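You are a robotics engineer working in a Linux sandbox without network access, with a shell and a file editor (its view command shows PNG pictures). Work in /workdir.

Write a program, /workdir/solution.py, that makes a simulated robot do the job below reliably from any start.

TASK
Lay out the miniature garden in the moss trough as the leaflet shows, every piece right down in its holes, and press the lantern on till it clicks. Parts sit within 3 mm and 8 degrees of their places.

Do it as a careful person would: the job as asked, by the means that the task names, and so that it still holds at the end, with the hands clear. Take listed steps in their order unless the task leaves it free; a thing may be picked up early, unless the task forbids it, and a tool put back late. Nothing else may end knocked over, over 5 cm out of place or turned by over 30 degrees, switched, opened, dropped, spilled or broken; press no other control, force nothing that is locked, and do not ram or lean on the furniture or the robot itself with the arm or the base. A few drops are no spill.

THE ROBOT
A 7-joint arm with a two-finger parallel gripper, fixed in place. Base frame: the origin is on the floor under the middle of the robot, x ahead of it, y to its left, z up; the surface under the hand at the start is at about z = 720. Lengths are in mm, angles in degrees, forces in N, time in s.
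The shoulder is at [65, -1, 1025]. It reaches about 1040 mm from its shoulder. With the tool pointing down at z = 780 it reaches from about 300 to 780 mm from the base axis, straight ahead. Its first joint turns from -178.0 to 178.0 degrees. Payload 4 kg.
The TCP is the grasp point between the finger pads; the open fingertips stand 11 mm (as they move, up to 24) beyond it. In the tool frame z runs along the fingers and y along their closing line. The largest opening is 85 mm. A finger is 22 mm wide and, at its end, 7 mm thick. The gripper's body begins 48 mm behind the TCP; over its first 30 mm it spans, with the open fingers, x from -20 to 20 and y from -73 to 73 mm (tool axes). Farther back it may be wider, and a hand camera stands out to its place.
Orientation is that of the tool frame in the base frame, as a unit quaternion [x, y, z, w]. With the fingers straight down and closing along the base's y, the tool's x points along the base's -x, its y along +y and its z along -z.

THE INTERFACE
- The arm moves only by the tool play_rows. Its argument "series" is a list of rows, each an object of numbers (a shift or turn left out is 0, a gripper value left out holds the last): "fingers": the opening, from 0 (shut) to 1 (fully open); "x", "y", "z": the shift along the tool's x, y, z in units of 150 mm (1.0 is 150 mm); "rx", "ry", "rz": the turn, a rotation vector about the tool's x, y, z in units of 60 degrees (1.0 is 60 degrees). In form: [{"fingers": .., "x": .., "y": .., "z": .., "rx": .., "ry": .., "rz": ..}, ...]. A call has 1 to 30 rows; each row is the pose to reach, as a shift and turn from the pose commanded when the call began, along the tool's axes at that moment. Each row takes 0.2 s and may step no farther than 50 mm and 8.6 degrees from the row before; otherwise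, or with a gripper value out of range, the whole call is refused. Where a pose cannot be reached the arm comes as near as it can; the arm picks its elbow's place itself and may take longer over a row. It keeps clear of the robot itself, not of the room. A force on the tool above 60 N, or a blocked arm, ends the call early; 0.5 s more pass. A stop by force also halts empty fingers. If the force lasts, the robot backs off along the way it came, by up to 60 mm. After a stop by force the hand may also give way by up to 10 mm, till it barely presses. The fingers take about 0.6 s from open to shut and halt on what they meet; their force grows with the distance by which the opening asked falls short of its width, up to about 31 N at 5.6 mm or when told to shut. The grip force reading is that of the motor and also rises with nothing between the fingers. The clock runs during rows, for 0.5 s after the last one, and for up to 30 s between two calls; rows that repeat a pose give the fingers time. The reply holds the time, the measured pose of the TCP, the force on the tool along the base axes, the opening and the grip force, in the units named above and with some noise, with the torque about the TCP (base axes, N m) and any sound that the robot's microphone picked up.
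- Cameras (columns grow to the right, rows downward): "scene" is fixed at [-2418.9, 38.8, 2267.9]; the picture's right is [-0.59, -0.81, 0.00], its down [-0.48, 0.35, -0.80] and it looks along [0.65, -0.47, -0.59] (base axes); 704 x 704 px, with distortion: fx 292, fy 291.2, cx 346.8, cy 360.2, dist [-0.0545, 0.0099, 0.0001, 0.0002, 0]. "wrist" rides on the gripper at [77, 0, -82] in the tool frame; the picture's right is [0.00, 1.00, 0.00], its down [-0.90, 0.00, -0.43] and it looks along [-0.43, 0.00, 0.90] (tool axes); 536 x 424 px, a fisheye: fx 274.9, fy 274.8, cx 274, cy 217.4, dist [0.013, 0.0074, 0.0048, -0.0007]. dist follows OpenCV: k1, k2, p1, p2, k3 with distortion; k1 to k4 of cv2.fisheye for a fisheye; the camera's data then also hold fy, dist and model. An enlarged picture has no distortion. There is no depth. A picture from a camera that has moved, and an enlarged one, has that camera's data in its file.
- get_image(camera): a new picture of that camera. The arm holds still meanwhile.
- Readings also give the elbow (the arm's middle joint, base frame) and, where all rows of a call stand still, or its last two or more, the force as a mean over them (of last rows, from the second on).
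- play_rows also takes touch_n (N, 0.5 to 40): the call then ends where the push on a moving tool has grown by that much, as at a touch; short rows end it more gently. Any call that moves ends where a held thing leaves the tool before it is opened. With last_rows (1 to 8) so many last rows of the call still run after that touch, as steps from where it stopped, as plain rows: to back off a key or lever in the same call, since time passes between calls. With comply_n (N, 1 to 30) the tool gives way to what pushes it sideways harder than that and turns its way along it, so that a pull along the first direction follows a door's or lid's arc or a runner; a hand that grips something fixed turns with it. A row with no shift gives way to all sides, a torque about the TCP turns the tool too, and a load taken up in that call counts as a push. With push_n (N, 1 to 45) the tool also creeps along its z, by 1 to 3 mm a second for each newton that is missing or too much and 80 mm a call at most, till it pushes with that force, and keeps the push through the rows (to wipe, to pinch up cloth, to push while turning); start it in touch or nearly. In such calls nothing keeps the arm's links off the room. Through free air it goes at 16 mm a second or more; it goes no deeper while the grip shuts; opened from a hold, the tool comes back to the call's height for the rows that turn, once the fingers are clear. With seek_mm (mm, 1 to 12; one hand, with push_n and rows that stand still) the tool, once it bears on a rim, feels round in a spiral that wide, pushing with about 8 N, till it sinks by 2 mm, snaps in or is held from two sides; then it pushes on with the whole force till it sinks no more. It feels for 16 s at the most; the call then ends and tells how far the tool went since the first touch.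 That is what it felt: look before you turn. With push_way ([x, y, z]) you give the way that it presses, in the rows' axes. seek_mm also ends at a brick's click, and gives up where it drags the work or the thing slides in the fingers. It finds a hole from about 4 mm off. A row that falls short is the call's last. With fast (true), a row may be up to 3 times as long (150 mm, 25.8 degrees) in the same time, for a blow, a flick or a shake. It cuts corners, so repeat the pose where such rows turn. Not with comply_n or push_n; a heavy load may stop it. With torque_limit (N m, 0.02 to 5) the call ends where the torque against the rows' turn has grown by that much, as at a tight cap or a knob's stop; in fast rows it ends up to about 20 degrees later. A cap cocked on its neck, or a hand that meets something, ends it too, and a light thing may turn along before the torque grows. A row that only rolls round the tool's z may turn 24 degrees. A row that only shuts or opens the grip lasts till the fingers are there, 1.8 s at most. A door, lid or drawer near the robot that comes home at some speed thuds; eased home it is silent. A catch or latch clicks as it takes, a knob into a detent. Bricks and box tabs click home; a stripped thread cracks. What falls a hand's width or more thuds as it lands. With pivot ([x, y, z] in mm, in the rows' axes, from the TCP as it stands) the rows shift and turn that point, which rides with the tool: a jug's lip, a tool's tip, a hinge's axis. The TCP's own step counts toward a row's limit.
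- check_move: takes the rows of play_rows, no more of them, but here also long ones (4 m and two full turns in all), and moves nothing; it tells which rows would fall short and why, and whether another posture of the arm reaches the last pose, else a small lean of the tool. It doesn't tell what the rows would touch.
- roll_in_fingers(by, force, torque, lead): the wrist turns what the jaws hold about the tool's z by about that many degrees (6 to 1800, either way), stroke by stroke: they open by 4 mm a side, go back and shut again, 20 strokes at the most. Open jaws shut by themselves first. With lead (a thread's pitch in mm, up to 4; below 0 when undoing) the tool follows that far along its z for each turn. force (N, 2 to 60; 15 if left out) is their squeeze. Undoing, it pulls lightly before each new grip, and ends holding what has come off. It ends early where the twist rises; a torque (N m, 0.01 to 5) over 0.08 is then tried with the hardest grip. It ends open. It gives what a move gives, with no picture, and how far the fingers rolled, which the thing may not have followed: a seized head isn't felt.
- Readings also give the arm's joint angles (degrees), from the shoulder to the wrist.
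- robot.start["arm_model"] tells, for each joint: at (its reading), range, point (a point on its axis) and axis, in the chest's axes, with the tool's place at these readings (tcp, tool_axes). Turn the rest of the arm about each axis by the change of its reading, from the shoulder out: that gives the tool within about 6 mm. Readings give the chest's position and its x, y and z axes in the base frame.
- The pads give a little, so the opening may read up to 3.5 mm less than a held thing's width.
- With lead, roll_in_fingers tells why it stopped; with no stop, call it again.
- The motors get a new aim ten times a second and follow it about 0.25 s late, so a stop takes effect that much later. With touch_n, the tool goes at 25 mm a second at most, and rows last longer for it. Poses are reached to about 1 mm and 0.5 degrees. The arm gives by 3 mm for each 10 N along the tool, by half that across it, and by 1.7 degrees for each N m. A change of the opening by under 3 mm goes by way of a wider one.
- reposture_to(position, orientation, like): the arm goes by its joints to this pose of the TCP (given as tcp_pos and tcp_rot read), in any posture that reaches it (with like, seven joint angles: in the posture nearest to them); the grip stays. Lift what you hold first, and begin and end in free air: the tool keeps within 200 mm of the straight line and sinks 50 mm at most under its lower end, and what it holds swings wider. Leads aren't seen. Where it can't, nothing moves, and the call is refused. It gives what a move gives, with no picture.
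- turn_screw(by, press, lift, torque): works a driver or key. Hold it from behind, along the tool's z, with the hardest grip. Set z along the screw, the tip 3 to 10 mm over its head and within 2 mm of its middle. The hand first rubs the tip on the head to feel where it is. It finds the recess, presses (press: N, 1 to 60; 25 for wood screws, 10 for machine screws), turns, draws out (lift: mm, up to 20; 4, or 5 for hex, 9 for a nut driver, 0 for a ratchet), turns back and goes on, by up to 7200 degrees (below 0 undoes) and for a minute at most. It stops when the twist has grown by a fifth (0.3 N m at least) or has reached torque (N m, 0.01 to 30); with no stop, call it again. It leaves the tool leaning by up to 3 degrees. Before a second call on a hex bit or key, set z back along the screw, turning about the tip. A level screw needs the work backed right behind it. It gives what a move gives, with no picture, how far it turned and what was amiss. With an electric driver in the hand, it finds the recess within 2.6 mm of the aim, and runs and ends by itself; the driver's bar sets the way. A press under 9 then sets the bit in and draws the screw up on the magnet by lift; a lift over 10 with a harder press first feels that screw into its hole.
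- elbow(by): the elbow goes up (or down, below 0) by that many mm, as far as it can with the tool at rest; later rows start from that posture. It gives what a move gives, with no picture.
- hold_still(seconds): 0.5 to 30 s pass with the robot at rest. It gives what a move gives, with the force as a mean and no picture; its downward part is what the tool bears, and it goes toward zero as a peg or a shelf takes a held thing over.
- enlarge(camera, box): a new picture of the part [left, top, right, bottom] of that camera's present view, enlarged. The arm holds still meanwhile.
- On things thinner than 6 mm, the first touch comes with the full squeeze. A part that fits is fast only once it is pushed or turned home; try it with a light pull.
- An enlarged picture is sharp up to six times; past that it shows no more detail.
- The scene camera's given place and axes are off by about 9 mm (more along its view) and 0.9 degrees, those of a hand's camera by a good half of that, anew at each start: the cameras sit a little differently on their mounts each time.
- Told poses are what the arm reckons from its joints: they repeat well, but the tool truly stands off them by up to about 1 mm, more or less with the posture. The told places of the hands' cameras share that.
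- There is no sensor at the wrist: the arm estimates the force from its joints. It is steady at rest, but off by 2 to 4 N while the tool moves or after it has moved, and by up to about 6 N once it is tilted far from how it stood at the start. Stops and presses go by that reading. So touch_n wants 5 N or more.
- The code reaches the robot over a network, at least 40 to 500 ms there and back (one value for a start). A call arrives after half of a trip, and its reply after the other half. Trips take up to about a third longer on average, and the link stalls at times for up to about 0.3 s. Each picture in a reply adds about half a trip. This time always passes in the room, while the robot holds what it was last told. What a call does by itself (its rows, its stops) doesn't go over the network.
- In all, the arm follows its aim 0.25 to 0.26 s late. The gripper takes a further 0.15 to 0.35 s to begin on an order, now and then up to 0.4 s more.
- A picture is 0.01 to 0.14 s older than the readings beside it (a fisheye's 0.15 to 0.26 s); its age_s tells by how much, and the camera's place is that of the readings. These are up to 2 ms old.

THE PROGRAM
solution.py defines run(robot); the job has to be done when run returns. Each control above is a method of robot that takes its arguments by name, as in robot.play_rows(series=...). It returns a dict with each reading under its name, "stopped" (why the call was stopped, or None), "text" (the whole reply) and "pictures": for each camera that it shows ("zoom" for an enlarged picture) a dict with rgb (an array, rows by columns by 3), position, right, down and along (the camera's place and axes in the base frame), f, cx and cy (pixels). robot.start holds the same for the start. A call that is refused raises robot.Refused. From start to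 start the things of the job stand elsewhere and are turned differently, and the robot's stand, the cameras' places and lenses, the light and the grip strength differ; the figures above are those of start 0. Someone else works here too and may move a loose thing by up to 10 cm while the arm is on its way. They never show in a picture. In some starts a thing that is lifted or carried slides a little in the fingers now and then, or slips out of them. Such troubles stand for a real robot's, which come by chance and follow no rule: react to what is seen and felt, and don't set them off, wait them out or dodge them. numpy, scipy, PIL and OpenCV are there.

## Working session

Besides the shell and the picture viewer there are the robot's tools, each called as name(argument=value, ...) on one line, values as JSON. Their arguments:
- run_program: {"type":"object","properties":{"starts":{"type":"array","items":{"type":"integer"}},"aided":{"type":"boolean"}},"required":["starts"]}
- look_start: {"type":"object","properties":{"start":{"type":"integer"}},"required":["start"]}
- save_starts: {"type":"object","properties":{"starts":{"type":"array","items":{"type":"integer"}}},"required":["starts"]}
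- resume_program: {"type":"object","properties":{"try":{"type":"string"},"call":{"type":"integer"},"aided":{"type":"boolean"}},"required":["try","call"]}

Start 0 reads:
t: 0.0
tcp_pos: [145.8, 436.0, 1074.2]
tcp_rot: [0.0, 1.0, 0.0, 0.0]
force: [0.0, 0.0, 0.0]
ft_torque: [0.0, 0.0, 0.0]
finger_gap: 85.2
gripper_force: 0.1
joint angles: [81.0, 18.3, 3.3, 79.1, -1.1, 82.6, 102.3]
elbow: [85.8, 130.0, 1424.1]
chest position: [0.1, 0.1, 1024.7]
chest axes: [[1.0, 0.0002, 0.0], [-0.0002, 1.0, 0.0], [0.0, 0.0, 1.0]]
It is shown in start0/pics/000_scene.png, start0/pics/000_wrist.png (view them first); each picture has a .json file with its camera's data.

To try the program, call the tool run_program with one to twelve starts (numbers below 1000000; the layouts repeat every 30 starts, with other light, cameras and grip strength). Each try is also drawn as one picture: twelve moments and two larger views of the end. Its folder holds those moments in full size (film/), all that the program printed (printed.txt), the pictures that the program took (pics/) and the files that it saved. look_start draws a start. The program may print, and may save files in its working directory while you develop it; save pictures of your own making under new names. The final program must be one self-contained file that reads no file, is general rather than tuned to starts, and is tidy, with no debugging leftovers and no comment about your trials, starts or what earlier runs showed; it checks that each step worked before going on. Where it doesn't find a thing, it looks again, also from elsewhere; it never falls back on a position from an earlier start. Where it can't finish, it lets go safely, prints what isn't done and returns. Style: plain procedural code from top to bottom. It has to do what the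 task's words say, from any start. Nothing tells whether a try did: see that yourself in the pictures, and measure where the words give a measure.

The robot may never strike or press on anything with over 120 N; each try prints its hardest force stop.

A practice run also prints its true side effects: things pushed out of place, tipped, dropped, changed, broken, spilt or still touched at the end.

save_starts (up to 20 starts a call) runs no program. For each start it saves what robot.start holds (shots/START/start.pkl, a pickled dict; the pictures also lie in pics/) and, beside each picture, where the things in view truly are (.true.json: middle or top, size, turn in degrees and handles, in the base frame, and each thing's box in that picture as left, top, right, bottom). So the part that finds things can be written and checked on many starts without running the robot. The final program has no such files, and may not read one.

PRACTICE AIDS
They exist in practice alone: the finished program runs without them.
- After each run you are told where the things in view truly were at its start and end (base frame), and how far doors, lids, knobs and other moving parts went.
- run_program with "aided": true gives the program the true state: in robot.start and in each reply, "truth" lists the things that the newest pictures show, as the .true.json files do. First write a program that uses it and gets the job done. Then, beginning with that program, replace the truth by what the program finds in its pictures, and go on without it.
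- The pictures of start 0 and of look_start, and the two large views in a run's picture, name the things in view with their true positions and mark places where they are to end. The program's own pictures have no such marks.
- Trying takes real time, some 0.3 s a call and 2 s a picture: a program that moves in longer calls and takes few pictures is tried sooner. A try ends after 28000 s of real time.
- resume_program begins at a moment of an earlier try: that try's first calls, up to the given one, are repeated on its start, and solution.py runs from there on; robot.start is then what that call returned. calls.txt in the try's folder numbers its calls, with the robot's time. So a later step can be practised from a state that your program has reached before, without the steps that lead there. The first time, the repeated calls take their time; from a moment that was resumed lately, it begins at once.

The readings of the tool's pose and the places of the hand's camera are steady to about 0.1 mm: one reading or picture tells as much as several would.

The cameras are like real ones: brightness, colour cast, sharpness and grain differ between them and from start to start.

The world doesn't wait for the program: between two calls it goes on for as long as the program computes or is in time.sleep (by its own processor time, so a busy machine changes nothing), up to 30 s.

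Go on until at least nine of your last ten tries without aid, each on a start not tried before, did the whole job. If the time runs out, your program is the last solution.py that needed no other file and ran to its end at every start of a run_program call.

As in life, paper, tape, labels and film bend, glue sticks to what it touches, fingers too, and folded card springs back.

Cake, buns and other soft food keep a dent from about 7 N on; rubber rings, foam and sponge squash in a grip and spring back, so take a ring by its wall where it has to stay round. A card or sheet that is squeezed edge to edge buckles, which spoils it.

```bash
cd /workdir; ls -laR . | head -50; cat start0/pics/*.json; nproc; free -g; python3 -V; pip list 2>/dev/null
```

```text
.:
total 16
drwxr-xr-x  4 agent agent 4096 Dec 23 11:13 .
drwxr-xr-x 22 root  root  4096 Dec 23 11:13 ..
drwxr-xr-x  2 agent agent 4096 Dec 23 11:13 pics
drwxr-xr-x  3 agent agent 4096 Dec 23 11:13 start0

./pics:
total 8
drwxr-xr-x 2 agent agent 4096 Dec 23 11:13 .
drwxr-xr-x 4 agent agent 4096 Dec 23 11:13 ..

./start0:
total 12
drwxr-xr-x 3 agent agent 4096 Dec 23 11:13 .
drwxr-xr-x 4 agent agent 4096 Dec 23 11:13 ..
drwxr-xr-x 2 agent agent 4096 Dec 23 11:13 pics

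./start0/pics:
total 1216
drwxr-xr-x 2 agent agent   4096 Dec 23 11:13 .
drwxr-xr-x 3 agent agent   4096 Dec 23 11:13 ..
-rw-r--r-- 1 agent agent    273 Jan  1  1970 000_scene.json
-rw-r--r-- 1 agent agent 847418 Jan  1  1970 000_scene.png
-rw-r--r-- 1 agent agent    266 Jan  1  1970 000_wrist.json
-rw-r--r-- 1 agent agent 378027 Jan  1  1970 000_wrist.png
{"position": [-2418.9, 38.8, 2267.9], "right": [-0.5902, -0.8073, 0.0], "down": [-0.48, 0.3509, -0.8041], "along": [0.6491, -0.4746, -0.5946], "f": 292.0, "cx": 346.8, "cy": 360.2, "fy": 291.2, "dist": [-0.0545, 0.0099, 0.0001, 0.0002, 0], "model": "radial", "age_s": 0.03}{"position": [68.6, 436.6, 1156.1], "right": [0.001, 1.0, -0.0003], "down": [0.903, -0.0007, 0.4297], "along": [0.4297, -0.0007, -0.903], "f": 274.9, "cx": 274.0, "cy": 217.4, "fy": 274.8, "dist": [0.013, 0.0074, 0.0048, -0.0007], "model": "fisheye", "age_s": 0.212}2
               total        used        free      shared  buff/cache   available
Mem:               3           0           3           0           0           3
Swap:              0           0           0
Python 3.13.15
```

View /workdir/start0/pics/000_scene.png

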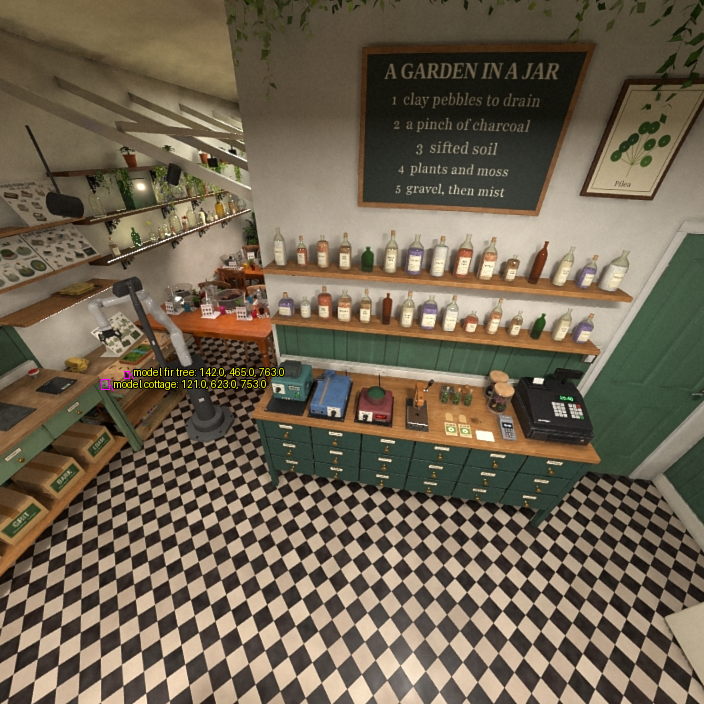

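View /workdir/start0/pics/000_wrist.png

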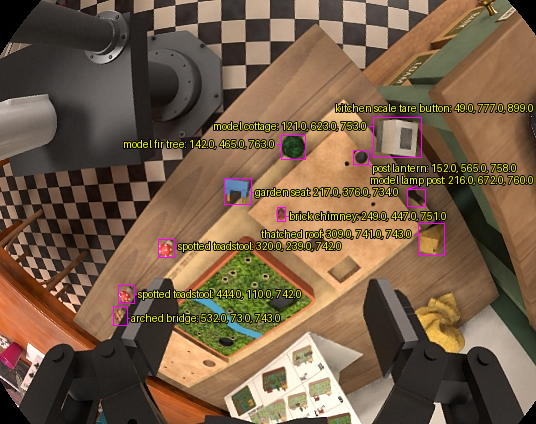

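save_starts(starts=[0,1,2,3,4,5,6,7,8,9,10,11,12,13,14,15,16,17,18,19])

```text
shots/0: start.pkl, pics/000_scene.true.json, pics/000_wrist.true.json
shots/1: start.pkl, pics/000_scene.true.json, pics/000_wrist.true.json
shots/2: start.pkl, pics/000_scene.true.json, pics/000_wrist.true.json
shots/3: start.pkl, pics/000_scene.true.json, pics/000_wrist.true.json
shots/4: start.pkl, pics/000_scene.true.json, pics/000_wrist.true.json
shots/5: start.pkl, pics/000_scene.true.json, pics/000_wrist.true.json
shots/6: start.pkl, pics/000_scene.true.json, pics/000_wrist.true.json
shots/7: start.pkl, pics/000_scene.true.json, pics/000_wrist.true.json
shots/8: start.pkl, pics/000_scene.true.json, pics/000_wrist.true.json
shots/9: start.pkl, pics/000_scene.true.json, pics/000_wrist.true.json
shots/10: start.pkl, pics/000_scene.true.json, pics/000_wrist.true.json
shots/11: start.pkl, pics/000_scene.true.json, pics/000_wrist.true.json
shots/12: start.pkl, pics/000_scene.true.json, pics/000_wrist.true.json
shots/13: start.pkl, pics/000_scene.true.json, pics/000_wrist.true.json
shots/14: start.pkl, pics/000_scene.true.json, pics/000_wrist.true.json
shots/15: start.pkl, pics/000_scene.true.json, pics/000_wrist.true.json
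shots/16: start.pkl, pics/000_scene.true.json, pics/000_wrist.true.json
shots/17: start.pkl, pics/000_scene.true.json, pics/000_wrist.true.json
shots/18: start.pkl, pics/000_scene.true.json, pics/000_wrist.true.json
shots/19: start.pkl, pics/000_scene.true.json, pics/000_wrist.true.json
```

look_start(start=1)

```text
t: 0.0
tcp_pos: [451.6, 87.4, 1054.6]
tcp_rot: [0.001, 1.0, 0.0, 0.0]
force: [0.0, 0.0, 0.0]
ft_torque: [0.0, 0.0, 0.0]
finger_gap: 85.2
gripper_force: 0.1
joint angles: [-31.4, 24.6, -65.1, 88.5, 22.5, 81.2, 144.8]
elbow: [201.2, -96.0, 1410.1]
chest position: [-0.1, -0.1, 1025.1]
chest axes: [[1.0, -0.0004, 0.0], [0.0004, 1.0, 0.0], [0.0, 0.0, 1.0]]
pictures: runs/002_start1/pics/000_scene.png, runs/002_start1/pics/000_wrist.png
```

View /workdir/runs/002_start1/pics/000_wrist.png

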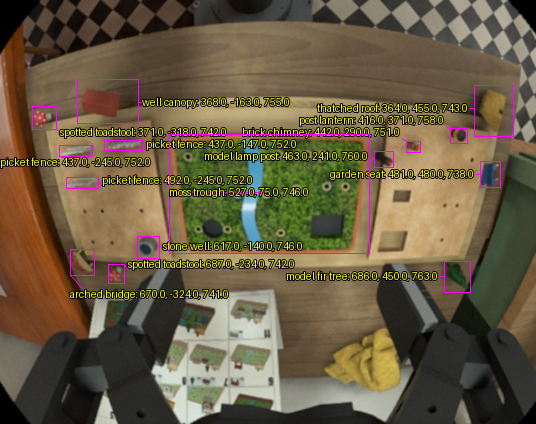

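save_starts(starts=[20,21,22,23,24,25,26,27,28,29])

```text
shots/20: start.pkl, pics/000_scene.true.json, pics/000_wrist.true.json
shots/21: start.pkl, pics/000_scene.true.json, pics/000_wrist.true.json
shots/22: start.pkl, pics/000_scene.true.json, pics/000_wrist.true.json
shots/23: start.pkl, pics/000_scene.true.json, pics/000_wrist.true.json
shots/24: start.pkl, pics/000_scene.true.json, pics/000_wrist.true.json
shots/25: start.pkl, pics/000_scene.true.json, pics/000_wrist.true.json
shots/26: start.pkl, pics/000_scene.true.json, pics/000_wrist.true.json
shots/27: start.pkl, pics/000_scene.true.json, pics/000_wrist.true.json
shots/28: start.pkl, pics/000_scene.true.json, pics/000_wrist.true.json
shots/29: start.pkl, pics/000_scene.true.json, pics/000_wrist.true.json
```

```bash
cd /workdir; cat > survey.py <<'E'
import pickle,json,numpy as np,cv2
for s in range(30):
    d=pickle.load(open(f'shots/{s}/start.pkl','rb'))
    print('=====',s,d['tcp_pos'],d['tcp_rot'],d['joint angles'],'scene',d['pictures']['scene']['position'])
    seen={}
    for c in ['wrist','scene']:
        for t in json.load(open(f'shots/{s}/pics/000_{c}.true.json'))['things']:
            seen[(t['name'],tuple(t.get('centre',t.get('top',[]))))]=t
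    for k in sorted(seen):
        t=seen[k]
        print('  ',t['name'],{a:b for a,b in t.items() if a not in('name','box')})
E
python3 survey.py > survey.txt; head -150 survey.txt
python3 -c "
import pickle,numpy as np,cv2
ims=[pickle.load(open(f'shots/{s}/start.pkl','rb'))['pictures']['wrist']['rgb'][:,:,::-1] for s in range(30)]
print([i.shape for i in ims])
for k in range(3):
    L=ims[k*12:k*12+12]
    while len(L)<12: L.append(L[0]*0)
    cv2.imwrite(f'pics/m{k}.png',np.vstack([np.hstack(L[i*3:i*3+3]) for i in range(4)]))
"
```

```text
===== 0 [145.8, 436.0, 1074.2] [0.0, 1.0, 0.0, 0.0] [81.0, 18.3, 3.3, 79.1, -1.1, 82.6, 102.3] scene [-2418.9    38.8  2267.9]
   arched bridge {'centre': [532.0, 73.0, 743.0], 'size': [56.0, 24.0, 35.0], 'yaw': 44.0, 'tilt': 14, 'foot_top_z': [719.0, 767.0]}
   brick chimney {'centre': [249.0, 447.0, 751.0], 'size': [10.0, 10.0, 42.0], 'yaw': -45.0, 'tilt': 0, 'foot_top_z': [730.0, 772.0]}
   garden seat {'centre': [217.0, 376.0, 734.0], 'size': [40.0, 16.0, 38.0], 'yaw': -94.0, 'tilt': 98, 'foot_top_z': [718.0, 749.0]}
   kitchen scale tare button {'centre': [49.0, 777.0, 899.0], 'handles': [[49.0, 777.0, 901.0]], 'moves': 'slides', 'axis': [0.0, 0.0, -1.0], 'now': -0.0, 'shut_open': [0.0, 2.0]}
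   model cottage {'centre': [121.0, 623.0, 753.0], 'size': [50.0, 40.0, 54.0], 'yaw': 177.0, 'tilt': 13, 'foot_top_z': [720.0, 787.0]}
   model fir tree {'centre': [142.0, 465.0, 763.0], 'size': [36.0, 36.0, 86.0], 'yaw': 55.0, 'tilt': 0, 'foot_top_z': [720.0, 806.0]}
   model lamp post {'centre': [216.0, 672.0, 760.0], 'size': [16.0, 16.0, 60.0], 'yaw': -161.0, 'tilt': 0, 'foot_top_z': [730.0, 789.0]}
   post lantern {'centre': [152.0, 565.0, 758.0], 'size': [19.0, 19.0, 28.0], 'yaw': 50.0, 'tilt': 0, 'foot_top_z': [744.0, 772.0]}
   spotted toadstool {'centre': [320.0, 239.0, 742.0], 'size': [25.0, 25.0, 44.0], 'yaw': 104.0, 'tilt': 0, 'foot_top_z': [720.0, 765.0]}
   spotted toadstool {'centre': [444.0, 110.0, 742.0], 'size': [25.0, 25.0, 44.0], 'yaw': -172.0, 'tilt': 0, 'foot_top_z': [720.0, 765.0]}
   thatched roof {'centre': [309.0, 741.0, 743.0], 'size': [56.0, 52.0, 38.0], 'yaw': 25.0, 'tilt': 23, 'foot_top_z': [715.0, 771.0]}
===== 1 [451.6, 87.4, 1054.6] [0.001, 1.0, 0.0, 0.0] [-31.4, 24.6, -65.1, 88.5, 22.5, 81.2, 144.8] scene [-1048.9  2284.6  2145. ]
   arched bridge {'centre': [670.0, -324.0, 741.0], 'size': [56.0, 24.0, 35.0], 'yaw': -167.0, 'tilt': 32, 'foot_top_z': [714.0, 768.0]}
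   brick chimney {'centre': [442.0, 290.0, 751.0], 'size': [10.0, 10.0, 42.0], 'yaw': -90.0, 'tilt': 0, 'foot_top_z': [730.0, 772.0]}
   garden seat {'centre': [481.0, 480.0, 738.0], 'size': [40.0, 16.0, 38.0], 'yaw': -165.0, 'tilt': 84, 'foot_top_z': [728.0, 748.0]}
   model cottage {'centre': [714.0, 340.0, 747.0], 'size': [50.0, 40.0, 54.0], 'yaw': 82.0, 'tilt': 0, 'foot_top_z': [720.0, 774.0]}
   model fir tree {'centre': [686.0, 450.0, 763.0], 'size': [36.0, 36.0, 86.0], 'yaw': -84.0, 'tilt': 0, 'foot_top_z': [720.0, 806.0]}
   model lamp post {'centre': [463.0, 241.0, 760.0], 'size': [16.0, 16.0, 60.0], 'yaw': 127.0, 'tilt': 0, 'foot_top_z': [730.0, 789.0]}
   moss trough {'centre': [527.0, 75.0, 746.0], 'size': [278.0, 188.0, 32.0], 'yaw': -90.0, 'tilt': 0, 'foot_top_z': [730.0, 762.0]}
   picket fence {'centre': [437.0, -245.0, 752.0], 'size': [54.0, 9.0, 40.0], 'yaw': -90.0, 'tilt': 0, 'foot_top_z': [732.0, 772.0]}
   picket fence {'centre': [437.0, -147.0, 752.0], 'size': [54.0, 9.0, 40.0], 'yaw': -90.0, 'tilt': 0, 'foot_top_z': [732.0, 772.0]}
   picket fence {'centre': [492.0, -245.0, 752.0], 'size': [54.0, 9.0, 40.0], 'yaw': -90.0, 'tilt': 0, 'foot_top_z': [732.0, 772.0]}
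   post lantern {'centre': [416.0, 371.0, 758.0], 'size': [19.0, 19.0, 28.0], 'yaw': 135.0, 'tilt': 0, 'foot_top_z': [744.0, 772.0]}
   spotted toadstool {'centre': [371.0, -318.0, 742.0], 'size': [25.0, 25.0, 44.0], 'yaw': -171.0, 'tilt': 0, 'foot_top_z': [720.0, 765.0]}
   spotted toadstool {'centre': [687.0, -234.0, 742.0], 'size': [25.0, 25.0, 44.0], 'yaw': 160.0, 'tilt': 0, 'foot_top_z': [720.0, 765.0]}
   stone well {'centre': [617.0, -140.0, 746.0], 'size': [32.0, 32.0, 32.0], 'yaw': -90.0, 'tilt': 0, 'foot_top_z': [730.0, 762.0]}
   thatched roof {'centre': [364.0, 455.0, 743.0], 'size': [56.0, 52.0, 38.0], 'yaw': -37.0, 'tilt': 27, 'foot_top_z': [714.0, 773.0]}
   well canopy {'centre': [368.0, -163.0, 755.0], 'size': [56.0, 34.0, 71.0], 'yaw': -107.0, 'tilt': 0, 'foot_top_z': [720.0, 791.0]}
===== 2 [208.5, 425.4, 1021.4] [0.0, 1.0, 0.0, 0.0] [70.9, 20.7, 0.4, 85.5, -0.2, 73.8, 109.6] scene [ 224.7  500.7 1434.8]
   arched bridge {'centre': [506.0, 184.0, 738.0], 'size': [56.0, 24.0, 35.0], 'yaw': -158.0, 'tilt': 0, 'foot_top_z': [720.0, 755.0]}
   brick chimney {'centre': [284.0, 553.0, 751.0], 'size': [10.0, 10.0, 42.0], 'yaw': -45.0, 'tilt': 0, 'foot_top_z': [730.0, 772.0]}
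   garden seat {'centre': [336.0, 845.0, 733.0], 'size': [40.0, 16.0, 38.0], 'yaw': -69.0, 'tilt': 67, 'foot_top_z': [714.0, 751.0]}
   model cottage {'centre': [310.0, 448.0, 757.0], 'size': [50.0, 40.0, 54.0], 'yaw': -94.0, 'tilt': 0, 'foot_top_z': [730.0, 784.0]}
   model fir tree {'centre': [358.0, 793.0, 773.0], 'size': [36.0, 36.0, 86.0], 'yaw': 125.0, 'tilt': 0, 'foot_top_z': [730.0, 816.0]}
   model lamp post {'centre': [234.0, 486.0, 750.0], 'size': [16.0, 16.0, 60.0], 'yaw': 147.0, 'tilt': 0, 'foot_top_z': [720.0, 779.0]}
   moss trough {'centre': [496.0, 461.0, 746.0], 'size': [278.0, 188.0, 32.0], 'yaw': -45.0, 'tilt': 0, 'foot_top_z': [730.0, 762.0]}
   picket fence {'centre': [590.0, 241.0, 752.0], 'size': [54.0, 9.0, 40.0], 'yaw': -45.0, 'tilt': 0, 'foot_top_z': [732.0, 772.0]}
   picket fence {'centre': [659.0, 171.0, 752.0], 'size': [54.0, 9.0, 40.0], 'yaw': -45.0, 'tilt': 0, 'foot_top_z': [732.0, 772.0]}
   picket fence {'centre': [698.0, 210.0, 752.0], 'size': [54.0, 9.0, 40.0], 'yaw': -45.0, 'tilt': 0, 'foot_top_z': [732.0, 772.0]}
   post lantern {'centre': [247.0, 651.0, 758.0], 'size': [19.0, 19.0, 28.0], 'yaw': -91.0, 'tilt': 0, 'foot_top_z': [744.0, 772.0]}
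   spotted toadstool {'centre': [412.0, 357.0, 752.0], 'size': [25.0, 25.0, 44.0], 'yaw': 169.0, 'tilt': 0, 'foot_top_z': [730.0, 774.0]}
   spotted toadstool {'centre': [830.0, 217.0, 752.0], 'size': [25.0, 25.0, 44.0], 'yaw': 58.0, 'tilt': 0, 'foot_top_z': [730.0, 775.0]}
   stone well {'centre': [853.0, 337.0, 736.0], 'size': [32.0, 32.0, 32.0], 'yaw': 31.0, 'tilt': 0, 'foot_top_z': [720.0, 752.0]}
   thatched roof {'centre': [100.0, 629.0, 744.0], 'size': [56.0, 52.0, 38.0], 'yaw': -71.0, 'tilt': 22, 'foot_top_z': [713.0, 775.0]}
   well canopy {'centre': [762.0, 113.0, 738.0], 'size': [56.0, 34.0, 71.0], 'yaw': -108.0, 'tilt': 69, 'foot_top_z': [704.0, 772.0]}
===== 3 [410.8, -206.9, 1086.6] [0.0, 1.0, 0.0, 0.0] [-4.5, 14.0, 34.5, 84.9, -7.9, 83.5, -140.9] scene [-363.4 1751.4 2336.4]
   arched bridge {'centre': [361.0, -124.0, 738.0], 'size': [56.0, 24.0, 35.0], 'yaw': -154.0, 'tilt': 95, 'foot_top_z': [719.0, 756.0]}
   brick chimney {'centre': [442.0, 240.0, 751.0], 'size': [10.0, 10.0, 42.0], 'yaw': -90.0, 'tilt': 0, 'foot_top_z': [730.0, 772.0]}
   garden seat {'centre': [476.0, 429.0, 738.0], 'size': [40.0, 16.0, 38.0], 'yaw': -53.0, 'tilt': 84, 'foot_top_z': [728.0, 748.0]}
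   model cottage {'centre': [612.0, 240.0, 757.0], 'size': [50.0, 40.0, 54.0], 'yaw': -90.0, 'tilt': 0, 'foot_top_z': [730.0, 784.0]}
   model fir tree {'centre': [388.0, 153.0, 773.0], 'size': [36.0, 36.0, 86.0], 'yaw': -45.0, 'tilt': 0, 'foot_top_z': [730.0, 816.0]}
   model lamp post {'centre': [628.0, 429.0, 760.0], 'size': [16.0, 16.0, 60.0], 'yaw': -167.0, 'tilt': 0, 'foot_top_z': [730.0, 789.0]}
   moss trough {'centre': [527.0, 25.0, 746.0], 'size': [278.0, 188.0, 32.0], 'yaw': -90.0, 'tilt': 0, 'foot_top_z': [730.0, 762.0]}
   picket fence {'centre': [437.0, -295.0, 752.0], 'size': [54.0, 9.0, 40.0], 'yaw': -90.0, 'tilt': 0, 'foot_top_z': [732.0, 772.0]}
   picket fence {'centre': [437.0, -197.0, 752.0], 'size': [54.0, 9.0, 40.0], 'yaw': -90.0, 'tilt': 0, 'foot_top_z': [732.0, 772.0]}
   picket fence {'centre': [492.0, -295.0, 752.0], 'size': [54.0, 9.0, 40.0], 'yaw': -90.0, 'tilt': 0, 'foot_top_z': [732.0, 772.0]}
   post lantern {'centre': [475.0, 331.0, 758.0], 'size': [19.0, 19.0, 28.0], 'yaw': 65.0, 'tilt': 0, 'foot_top_z': [744.0, 772.0]}
   spotted toadstool {'centre': [396.0, -216.0, 752.0], 'size': [25.0, 25.0, 44.0], 'yaw': -38.0, 'tilt': 0, 'foot_top_z': [730.0, 774.0]}
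   spotted toadstool {'centre': [398.0, -68.0, 752.0], 'size': [25.0, 25.0, 44.0], 'yaw': -101.0, 'tilt': 0, 'foot_top_z': [730.0, 774.0]}
   stone well {'centre': [617.0, -190.0, 746.0], 'size': [32.0, 32.0, 32.0], 'yaw': -90.0, 'tilt': 0, 'foot_top_z': [730.0, 762.0]}
   thatched roof {'centre': [693.0, 333.0, 740.0], 'size': [56.0, 52.0, 38.0], 'yaw': 52.0, 'tilt': 3, 'foot_top_z': [719.0, 761.0]}
   well canopy {'centre': [620.0, -392.0, 747.0], 'size': [56.0, 34.0, 71.0], 'yaw': 120.0, 'tilt': 90, 'foot_top_z': [730.0, 764.0]}
===== 4 [535.7, -91.0, 1000.4] [0.0, 1.0, 0.0, 0.0] [14.4, 29.2, 41.1, 82.4, -19.3, 75.6, -152.2] scene [  57.4 -494.2 1437.6]
   arched bridge {'centre': [476.0, -419.0, 737.0], 'size': [56.0, 24.0, 35.0], 'yaw': -10.0, 'tilt': 170, 'foot_top_z': [715.0, 760.0]}
   brick chimney {'centre': [442.0, 240.0, 751.0], 'size': [10.0, 10.0, 42.0], 'yaw': -90.0, 'tilt': 0, 'foot_top_z': [730.0, 772.0]}
   garden seat {'centre': [356.0, 254.0, 728.0], 'size': [40.0, 16.0, 38.0], 'yaw': -89.0, 'tilt': 84, 'foot_top_z': [718.0, 738.0]}
   model cottage {'centre': [612.0, 240.0, 757.0], 'size': [50.0, 40.0, 54.0], 'yaw': -90.0, 'tilt': 0, 'foot_top_z': [730.0, 784.0]}
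   model fir tree {'centre': [398.0, 359.0, 773.0], 'size': [36.0, 36.0, 86.0], 'yaw': -36.0, 'tilt': 0, 'foot_top_z': [730.0, 816.0]}
   model lamp post {'centre': [493.0, 432.0, 760.0], 'size': [16.0, 16.0, 60.0], 'yaw': -123.0, 'tilt': 0, 'foot_top_z': [730.0, 789.0]}
   moss trough {'centre': [527.0, 25.0, 746.0], 'size': [278.0, 188.0, 32.0], 'yaw': -90.0, 'tilt': 0, 'foot_top_z': [730.0, 762.0]}
   picket fence {'centre': [437.0, -295.0, 752.0], 'size': [54.0, 9.0, 40.0], 'yaw': -90.0, 'tilt': 0, 'foot_top_z': [732.0, 772.0]}
   picket fence {'centre': [437.0, -197.0, 752.0], 'size': [54.0, 9.0, 40.0], 'yaw': -90.0, 'tilt': 0, 'foot_top_z': [732.0, 772.0]}
   picket fence {'centre': [492.0, -295.0, 752.0], 'size': [54.0, 9.0, 40.0], 'yaw': -90.0, 'tilt': 0, 'foot_top_z': [732.0, 772.0]}
   post lantern {'centre': [425.0, 276.0, 758.0], 'size': [19.0, 19.0, 28.0], 'yaw': 87.0, 'tilt': 0, 'foot_top_z': [744.0, 772.0]}
   spotted toadstool {'centre': [387.0, 53.0, 752.0], 'size': [25.0, 25.0, 44.0], 'yaw': -29.0, 'tilt': 0, 'foot_top_z': [730.0, 774.0]}
   spotted toadstool {'centre': [656.0, -343.0, 752.0], 'size': [25.0, 25.0, 44.0], 'yaw': -63.0, 'tilt': 0, 'foot_top_z': [730.0, 774.0]}
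   stone well {'centre': [395.0, -20.0, 746.0], 'size': [32.0, 32.0, 32.0], 'yaw': -161.0, 'tilt': 0, 'foot_top_z': [730.0, 762.0]}
   thatched roof {'centre': [527.0, 240.0, 755.0], 'size': [56.0, 52.0, 38.0], 'yaw': -90.0, 'tilt': 0, 'foot_top_z': [736.0, 774.0]}
   well canopy {'centre': [333.0, -206.0, 732.0], 'size': [56.0, 34.0, 71.0], 'yaw': -58.0, 'tilt': 75, 'foot_top_z': [706.0, 758.0]}
===== 5 [-13.0, 375.7, 1067.3] [-0.001, 1.0, 0.001, 0.001] [89.9, 10.8, -13.4, 90.9, 2.6, 78.6, 76.5] scene [-1918.9  1202.4  2322.2]
   arched bridge {'centre': [482.0, 237.0, 737.0], 'size': [56.0, 24.0, 35.0], 'yaw': -156.0, 'tilt': 94, 'foot_top_z': [719.0, 756.0]}
   brick chimney {'centre': [213.0, 624.0, 751.0], 'size': [10.0, 10.0, 42.0], 'yaw': -45.0, 'tilt': 0, 'foot_top_z': [730.0, 772.0]}
   garden seat {'centre': [41.0, 722.0, 739.0], 'size': [40.0, 16.0, 38.0], 'yaw': -106.0, 'tilt': 17, 'foot_top_z': [718.0, 759.0]}
   model cottage {'centre': [334.0, 744.0, 757.0], 'size': [50.0, 40.0, 54.0], 'yaw': -45.0, 'tilt': 0, 'foot_top_z': [730.0, 784.0]}
   model fir tree {'centre': [341.0, 865.0, 763.0], 'size': [36.0, 36.0, 86.0], 'yaw': -97.0, 'tilt': 0, 'foot_top_z': [720.0, 806.0]}
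   model lamp post {'centre': [121.0, 653.0, 760.0], 'size': [16.0, 16.0, 60.0], 'yaw': -146.0, 'tilt': 0, 'foot_top_z': [730.0, 789.0]}
   picket fence {'centre': [519.0, 311.0, 752.0], 'size': [54.0, 9.0, 40.0], 'yaw': -45.0, 'tilt': 0, 'foot_top_z': [732.0, 772.0]}
   picket fence {'centre': [588.0, 242.0, 752.0], 'size': [54.0, 9.0, 40.0], 'yaw': -45.0, 'tilt': 0, 'foot_top_z': [732.0, 772.0]}
   picket fence {'centre': [627.0, 281.0, 752.0], 'size': [54.0, 9.0, 40.0], 'yaw': -45.0, 'tilt': 0, 'foot_top_z': [732.0, 772.0]}
   post lantern {'centre': [150.0, 680.0, 758.0], 'size': [19.0, 19.0, 28.0], 'yaw': -94.0, 'tilt': 0, 'foot_top_z': [744.0, 772.0]}
   spotted toadstool {'centre': [262.0, 506.0, 752.0], 'size': [25.0, 25.0, 44.0], 'yaw': -12.0, 'tilt': 0, 'foot_top_z': [730.0, 774.0]}
   spotted toadstool {'centre': [375.0, 401.0, 752.0], 'size': [25.0, 25.0, 44.0], 'yaw': -156.0, 'tilt': 0, 'foot_top_z': [730.0, 774.0]}
   stone well {'centre': [641.0, 443.0, 746.0], 'size': [32.0, 32.0, 32.0], 'yaw': -45.0, 'tilt': 0, 'foot_top_z': [730.0, 762.0]}
   thatched roof {'centre': [164.0, 536.0, 739.0], 'size': [56.0, 52.0, 38.0], 'yaw': 55.0, 'tilt': 0, 'foot_top_z': [720.0, 758.0]}
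   well canopy {'centre': [557.0, 158.0, 755.0], 'size': [56.0, 34.0, 71.0], 'yaw': -20.0, 'tilt': 0, 'foot_top_z': [720.0, 791.0]}
===== 6 [214.3, 407.0, 991.0] [-0.001, 1.0, 0.001, 0.001] [65.2, 20.2, -5.4, 92.2, 2.1, 67.5, 109.0] scene [ 398.7  645.  1435. ]
   arched bridge {'centre': [766.0, 33.0, 748.0], 'size': [56.0, 24.0, 35.0], 'yaw': -127.0, 'tilt': 0, 'foot_top_z': [730.0, 765.0]}
   brick chimney {'centre': [320.0, 447.0, 751.0], 'size': [10.0, 10.0, 42.0], 'yaw': -45.0, 'tilt': 0, 'foot_top_z': [730.0, 772.0]}
   garden seat {'centre': [178.0, 474.0, 732.0], 'size': [40.0, 16.0, 38.0], 'yaw': 12.0, 'tilt': 81, 'foot_top_z': [717.0, 748.0]}
   kitchen scale tare button {'centre': [119.0, 777.0, 899.0], 'handles': [[119.0, 777.0, 901.0]], 'moves': 'slides', 'axis': [0.0, 0.0, -1.0], 'now': -0.0, 'shut_open': [0.0, 2.0]}
   model cottage {'centre': [288.0, 350.0, 752.0], 'size': [50.0, 40.0, 54.0], 'yaw': -112.0, 'tilt': 13, 'foot_top_z': [720.0, 784.0]}
   model fir tree {'centre': [454.0, 782.0, 734.0], 'size': [36.0, 36.0, 86.0], 'yaw': 139.0, 'tilt': 104, 'foot_top_z': [702.0, 766.0]}
   model lamp post {'centre': [147.0, 559.0, 750.0], 'size': [16.0, 16.0, 60.0], 'yaw': -174.0, 'tilt': 0, 'foot_top_z': [720.0, 779.0]}
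   picket fence {'centre': [625.0, 134.0, 752.0], 'size': [54.0, 9.0, 40.0], 'yaw': -45.0, 'tilt': 0, 'foot_top_z': [732.0, 772.0]}
   picket fence {'centre': [694.0, 65.0, 752.0], 'size': [54.0, 9.0, 40.0], 'yaw': -45.0, 'tilt': 0, 'foot_top_z': [732.0, 772.0]}
   picket fence {'centre': [733.0, 104.0, 752.0], 'size': [54.0, 9.0, 40.0], 'yaw': -45.0, 'tilt': 0, 'foot_top_z': [732.0, 772.0]}
   post lantern {'centre': [358.0, 475.0, 758.0], 'size': [19.0, 19.0, 28.0], 'yaw': 70.0, 'tilt': 0, 'foot_top_z': [744.0, 772.0]}
   spotted toadstool {'centre': [499.0, 195.0, 752.0], 'size': [25.0, 25.0, 44.0], 'yaw': 39.0, 'tilt': 0, 'foot_top_z': [730.0, 774.0]}
   spotted toadstool {'centre': [540.0, 74.0, 742.0], 'size': [25.0, 25.0, 44.0], 'yaw': -115.0, 'tilt': 157, 'foot_top_z': [714.0, 769.0]}
   stone well {'centre': [872.0, 94.0, 741.0], 'size': [32.0, 32.0, 32.0], 'yaw': -101.0, 'tilt': 24, 'foot_top_z': [717.0, 764.0]}
   thatched roof {'centre': [462.0, 687.0, 739.0], 'size': [56.0, 52.0, 38.0], 'yaw': 56.0, 'tilt': 0, 'foot_top_z': [720.0, 758.0]}
   well canopy {'centre': [656.0, 8.0, 738.0], 'size': [56.0, 34.0, 71.0], 'yaw': -121.0, 'tilt': 74, 'foot_top_z': [706.0, 770.0]}
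===== 7 [446.3, -150.4, 1059.7] [0.0, 1.0, 0.0, 0.0] [11.1, 17.0, 44.3, 88.0, -12.0, 79.9, -146.0] scene [-1345.6  2013.1  2017.3]
   arched bridge {'centre': [360.0, -179.0, 737.0], 'size': [56.0, 24.0, 35.0], 'yaw': -39.0, 'tilt': 92, 'foot_top_z': [719.0, 755.0]}
   brick chimney {'centre': [442.0, 340.0, 751.0], 'size': [10.0, 10.0, 42.0], 'yaw': -90.0, 'tilt': 0, 'foot_top_z': [730.0, 772.0]}
   garden seat {'centre': [367.0, 199.0, 733.0], 'size': [40.0, 16.0, 38.0], 'yaw': 35.0, 'tilt': 81, 'foot_top_z': [717.0, 749.0]}
   model cottage {'centre': [712.0, 437.0, 747.0], 'size': [50.0, 40.0, 54.0], 'yaw': 99.0, 'tilt': 0, 'foot_top_z': [720.0, 774.0]}
   model fir tree {'centre': [612.0, 445.0, 775.0], 'size': [36.0, 36.0, 86.0], 'yaw': -90.0, 'tilt': 0, 'foot_top_z': [732.0, 818.0]}
   model lamp post {'centre': [379.0, 492.0, 750.0], 'size': [16.0, 16.0, 60.0], 'yaw': -161.0, 'tilt': 0, 'foot_top_z': [720.0, 779.0]}
   moss trough {'centre': [527.0, 125.0, 746.0], 'size': [278.0, 188.0, 32.0], 'yaw': -90.0, 'tilt': 0, 'foot_top_z': [730.0, 762.0]}
   picket fence {'centre': [437.0, -195.0, 752.0], 'size': [54.0, 9.0, 40.0], 'yaw': -90.0, 'tilt': 0, 'foot_top_z': [732.0, 772.0]}
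   picket fence {'centre': [437.0, -97.0, 752.0], 'size': [54.0, 9.0, 40.0], 'yaw': -90.0, 'tilt': 0, 'foot_top_z': [732.0, 772.0]}
   picket fence {'centre': [492.0, -195.0, 752.0], 'size': [54.0, 9.0, 40.0], 'yaw': -90.0, 'tilt': 0, 'foot_top_z': [732.0, 772.0]}
   post lantern {'centre': [493.0, 459.0, 758.0], 'size': [19.0, 19.0, 28.0], 'yaw': -113.0, 'tilt': 0, 'foot_top_z': [744.0, 772.0]}
   spotted toadstool {'centre': [345.0, 25.0, 742.0], 'size': [25.0, 25.0, 44.0], 'yaw': -14.0, 'tilt': 0, 'foot_top_z': [720.0, 765.0]}
   spotted toadstool {'centre': [386.0, -88.0, 752.0], 'size': [25.0, 25.0, 44.0], 'yaw': 127.0, 'tilt': 0, 'foot_top_z': [730.0, 774.0]}
   stone well {'centre': [515.0, -270.0, 746.0], 'size': [32.0, 32.0, 32.0], 'yaw': 36.0, 'tilt': 0, 'foot_top_z': [730.0, 762.0]}
   thatched roof {'centre': [364.0, 276.0, 743.0], 'size': [56.0, 52.0, 38.0], 'yaw': -165.0, 'tilt': 26, 'foot_top_z': [714.0, 773.0]}
   well canopy {'centre': [652.0, -258.0, 748.0], 'size': [56.0, 34.0, 71.0], 'yaw': -22.0, 'tilt': 92, 'foot_top_z': [729.0, 767.0]}
===== 8 [529.7, -65.5, 991.8] [0.0, 1.0, 0.0, 0.0] [20.7, 29.2, 45.7, 85.6, -21.3, 74.1, -152.8] scene [-1456.5  2040.3  2021.1]
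   arched bridge {'centre': [419.0, -179.0, 738.0], 'size': [56.0, 24.0, 35.0], 'yaw': 101.0, 'tilt': 0, 'foot_top_z': [720.0, 755.0]}
   brick chimney {'centre': [492.0, 390.0, 751.0], 'size': [10.0, 10.0, 42.0], 'yaw': -90.0, 'tilt': 0, 'foot_top_z': [730.0, 772.0]}
   garden seat {'centre': [759.0, 457.0, 728.0], 'size': [40.0, 16.0, 38.0], 'yaw': -126.0, 'tilt': 84, 'foot_top_z': [718.0, 738.0]}
   model cottage {'centre': [515.0, 614.0, 751.0], 'size': [50.0, 40.0, 54.0], 'yaw': 163.0, 'tilt': 16, 'foot_top_z': [720.0, 783.0]}
   model fir tree {'centre': [609.0, 588.0, 763.0], 'size': [36.0, 36.0, 86.0], 'yaw': -71.0, 'tilt': 0, 'foot_top_z': [720.0, 806.0]}
   model lamp post {'centre': [409.0, 510.0, 750.0], 'size': [16.0, 16.0, 60.0], 'yaw': -90.0, 'tilt': 0, 'foot_top_z': [720.0, 779.0]}
   moss trough {'centre': [577.0, 175.0, 746.0], 'size': [278.0, 188.0, 32.0], 'yaw': -90.0, 'tilt': 0, 'foot_top_z': [730.0, 762.0]}
   picket fence {'centre': [487.0, -145.0, 752.0], 'size': [54.0, 9.0, 40.0], 'yaw': -90.0, 'tilt': 0, 'foot_top_z': [732.0, 772.0]}
   picket fence {'centre': [487.0, -47.0, 752.0], 'size': [54.0, 9.0, 40.0], 'yaw': -90.0, 'tilt': 0, 'foot_top_z': [732.0, 772.0]}
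   picket fence {'centre': [542.0, -145.0, 752.0], 'size': [54.0, 9.0, 40.0], 'yaw': -90.0, 'tilt': 0, 'foot_top_z': [732.0, 772.0]}
   post lantern {'centre': [505.0, 509.0, 758.0], 'size': [19.0, 19.0, 28.0], 'yaw': -108.0, 'tilt': 0, 'foot_top_z': [744.0, 772.0]}
   spotted toadstool {'centre': [438.0, -38.0, 752.0], 'size': [25.0, 25.0, 44.0], 'yaw': -128.0, 'tilt': 0, 'foot_top_z': [730.0, 774.0]}
   spotted toadstool {'centre': [519.0, -216.0, 752.0], 'size': [25.0, 25.0, 44.0], 'yaw': -118.0, 'tilt': 0, 'foot_top_z': [730.0, 774.0]}
   stone well {'centre': [413.0, -114.0, 736.0], 'size': [32.0, 32.0, 32.0], 'yaw': -37.0, 'tilt': 0, 'foot_top_z': [720.0, 752.0]}
   thatched roof {'centre': [413.0, 386.0, 740.0], 'size': [56.0, 52.0, 38.0], 'yaw': -156.0, 'tilt': 3, 'foot_top_z': [719.0, 761.0]}
   well canopy {'centre': [735.0, -198.0, 755.0], 'size': [56.0, 34.0, 71.0], 'yaw': -100.0, 'tilt': 0, 'foot_top_z': [720.0, 791.0]}
===== 9 [50.7, 456.8, 1026.9] [-0.001, 1.0, 0.0, 0.0] [91.1, 21.3, 0.2, 83.5, -0.1, 75.2, 89.2] scene [ 219.8  643.7 1435.6]
   arched bridge {'centre': [379.0, 203.0, 738.0], 'size': [56.0, 24.0, 35.0], 'yaw': 58.0, 'tilt': 93, 'foot_top_z': [719.0, 756.0]}
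   brick chimney {'centre': [213.0, 482.0, 751.0], 'size': [10.0, 10.0, 42.0], 'yaw': -45.0, 'tilt': 0, 'foot_top_z': [730.0, 772.0]}
[(424, 536, 3), (424, 536, 3), (424, 536, 3), (424, 536, 3), (424, 536, 3), (424, 536, 3), (424, 536, 3), (424, 536, 3), (424, 536, 3), (424, 536, 3), (424, 536, 3), (424, 536, 3), (424, 536, 3), (424, 536, 3), (424, 536, 3), (424, 536, 3), (424, 536, 3), (424, 536, 3), (424, 536, 3), (424, 536, 3), (424, 536, 3), (424, 536, 3), (424, 536, 3), (424, 536, 3), (424, 536, 3), (424, 536, 3), (424, 536, 3), (424, 536, 3), (424, 536, 3), (424, 536, 3)]
```

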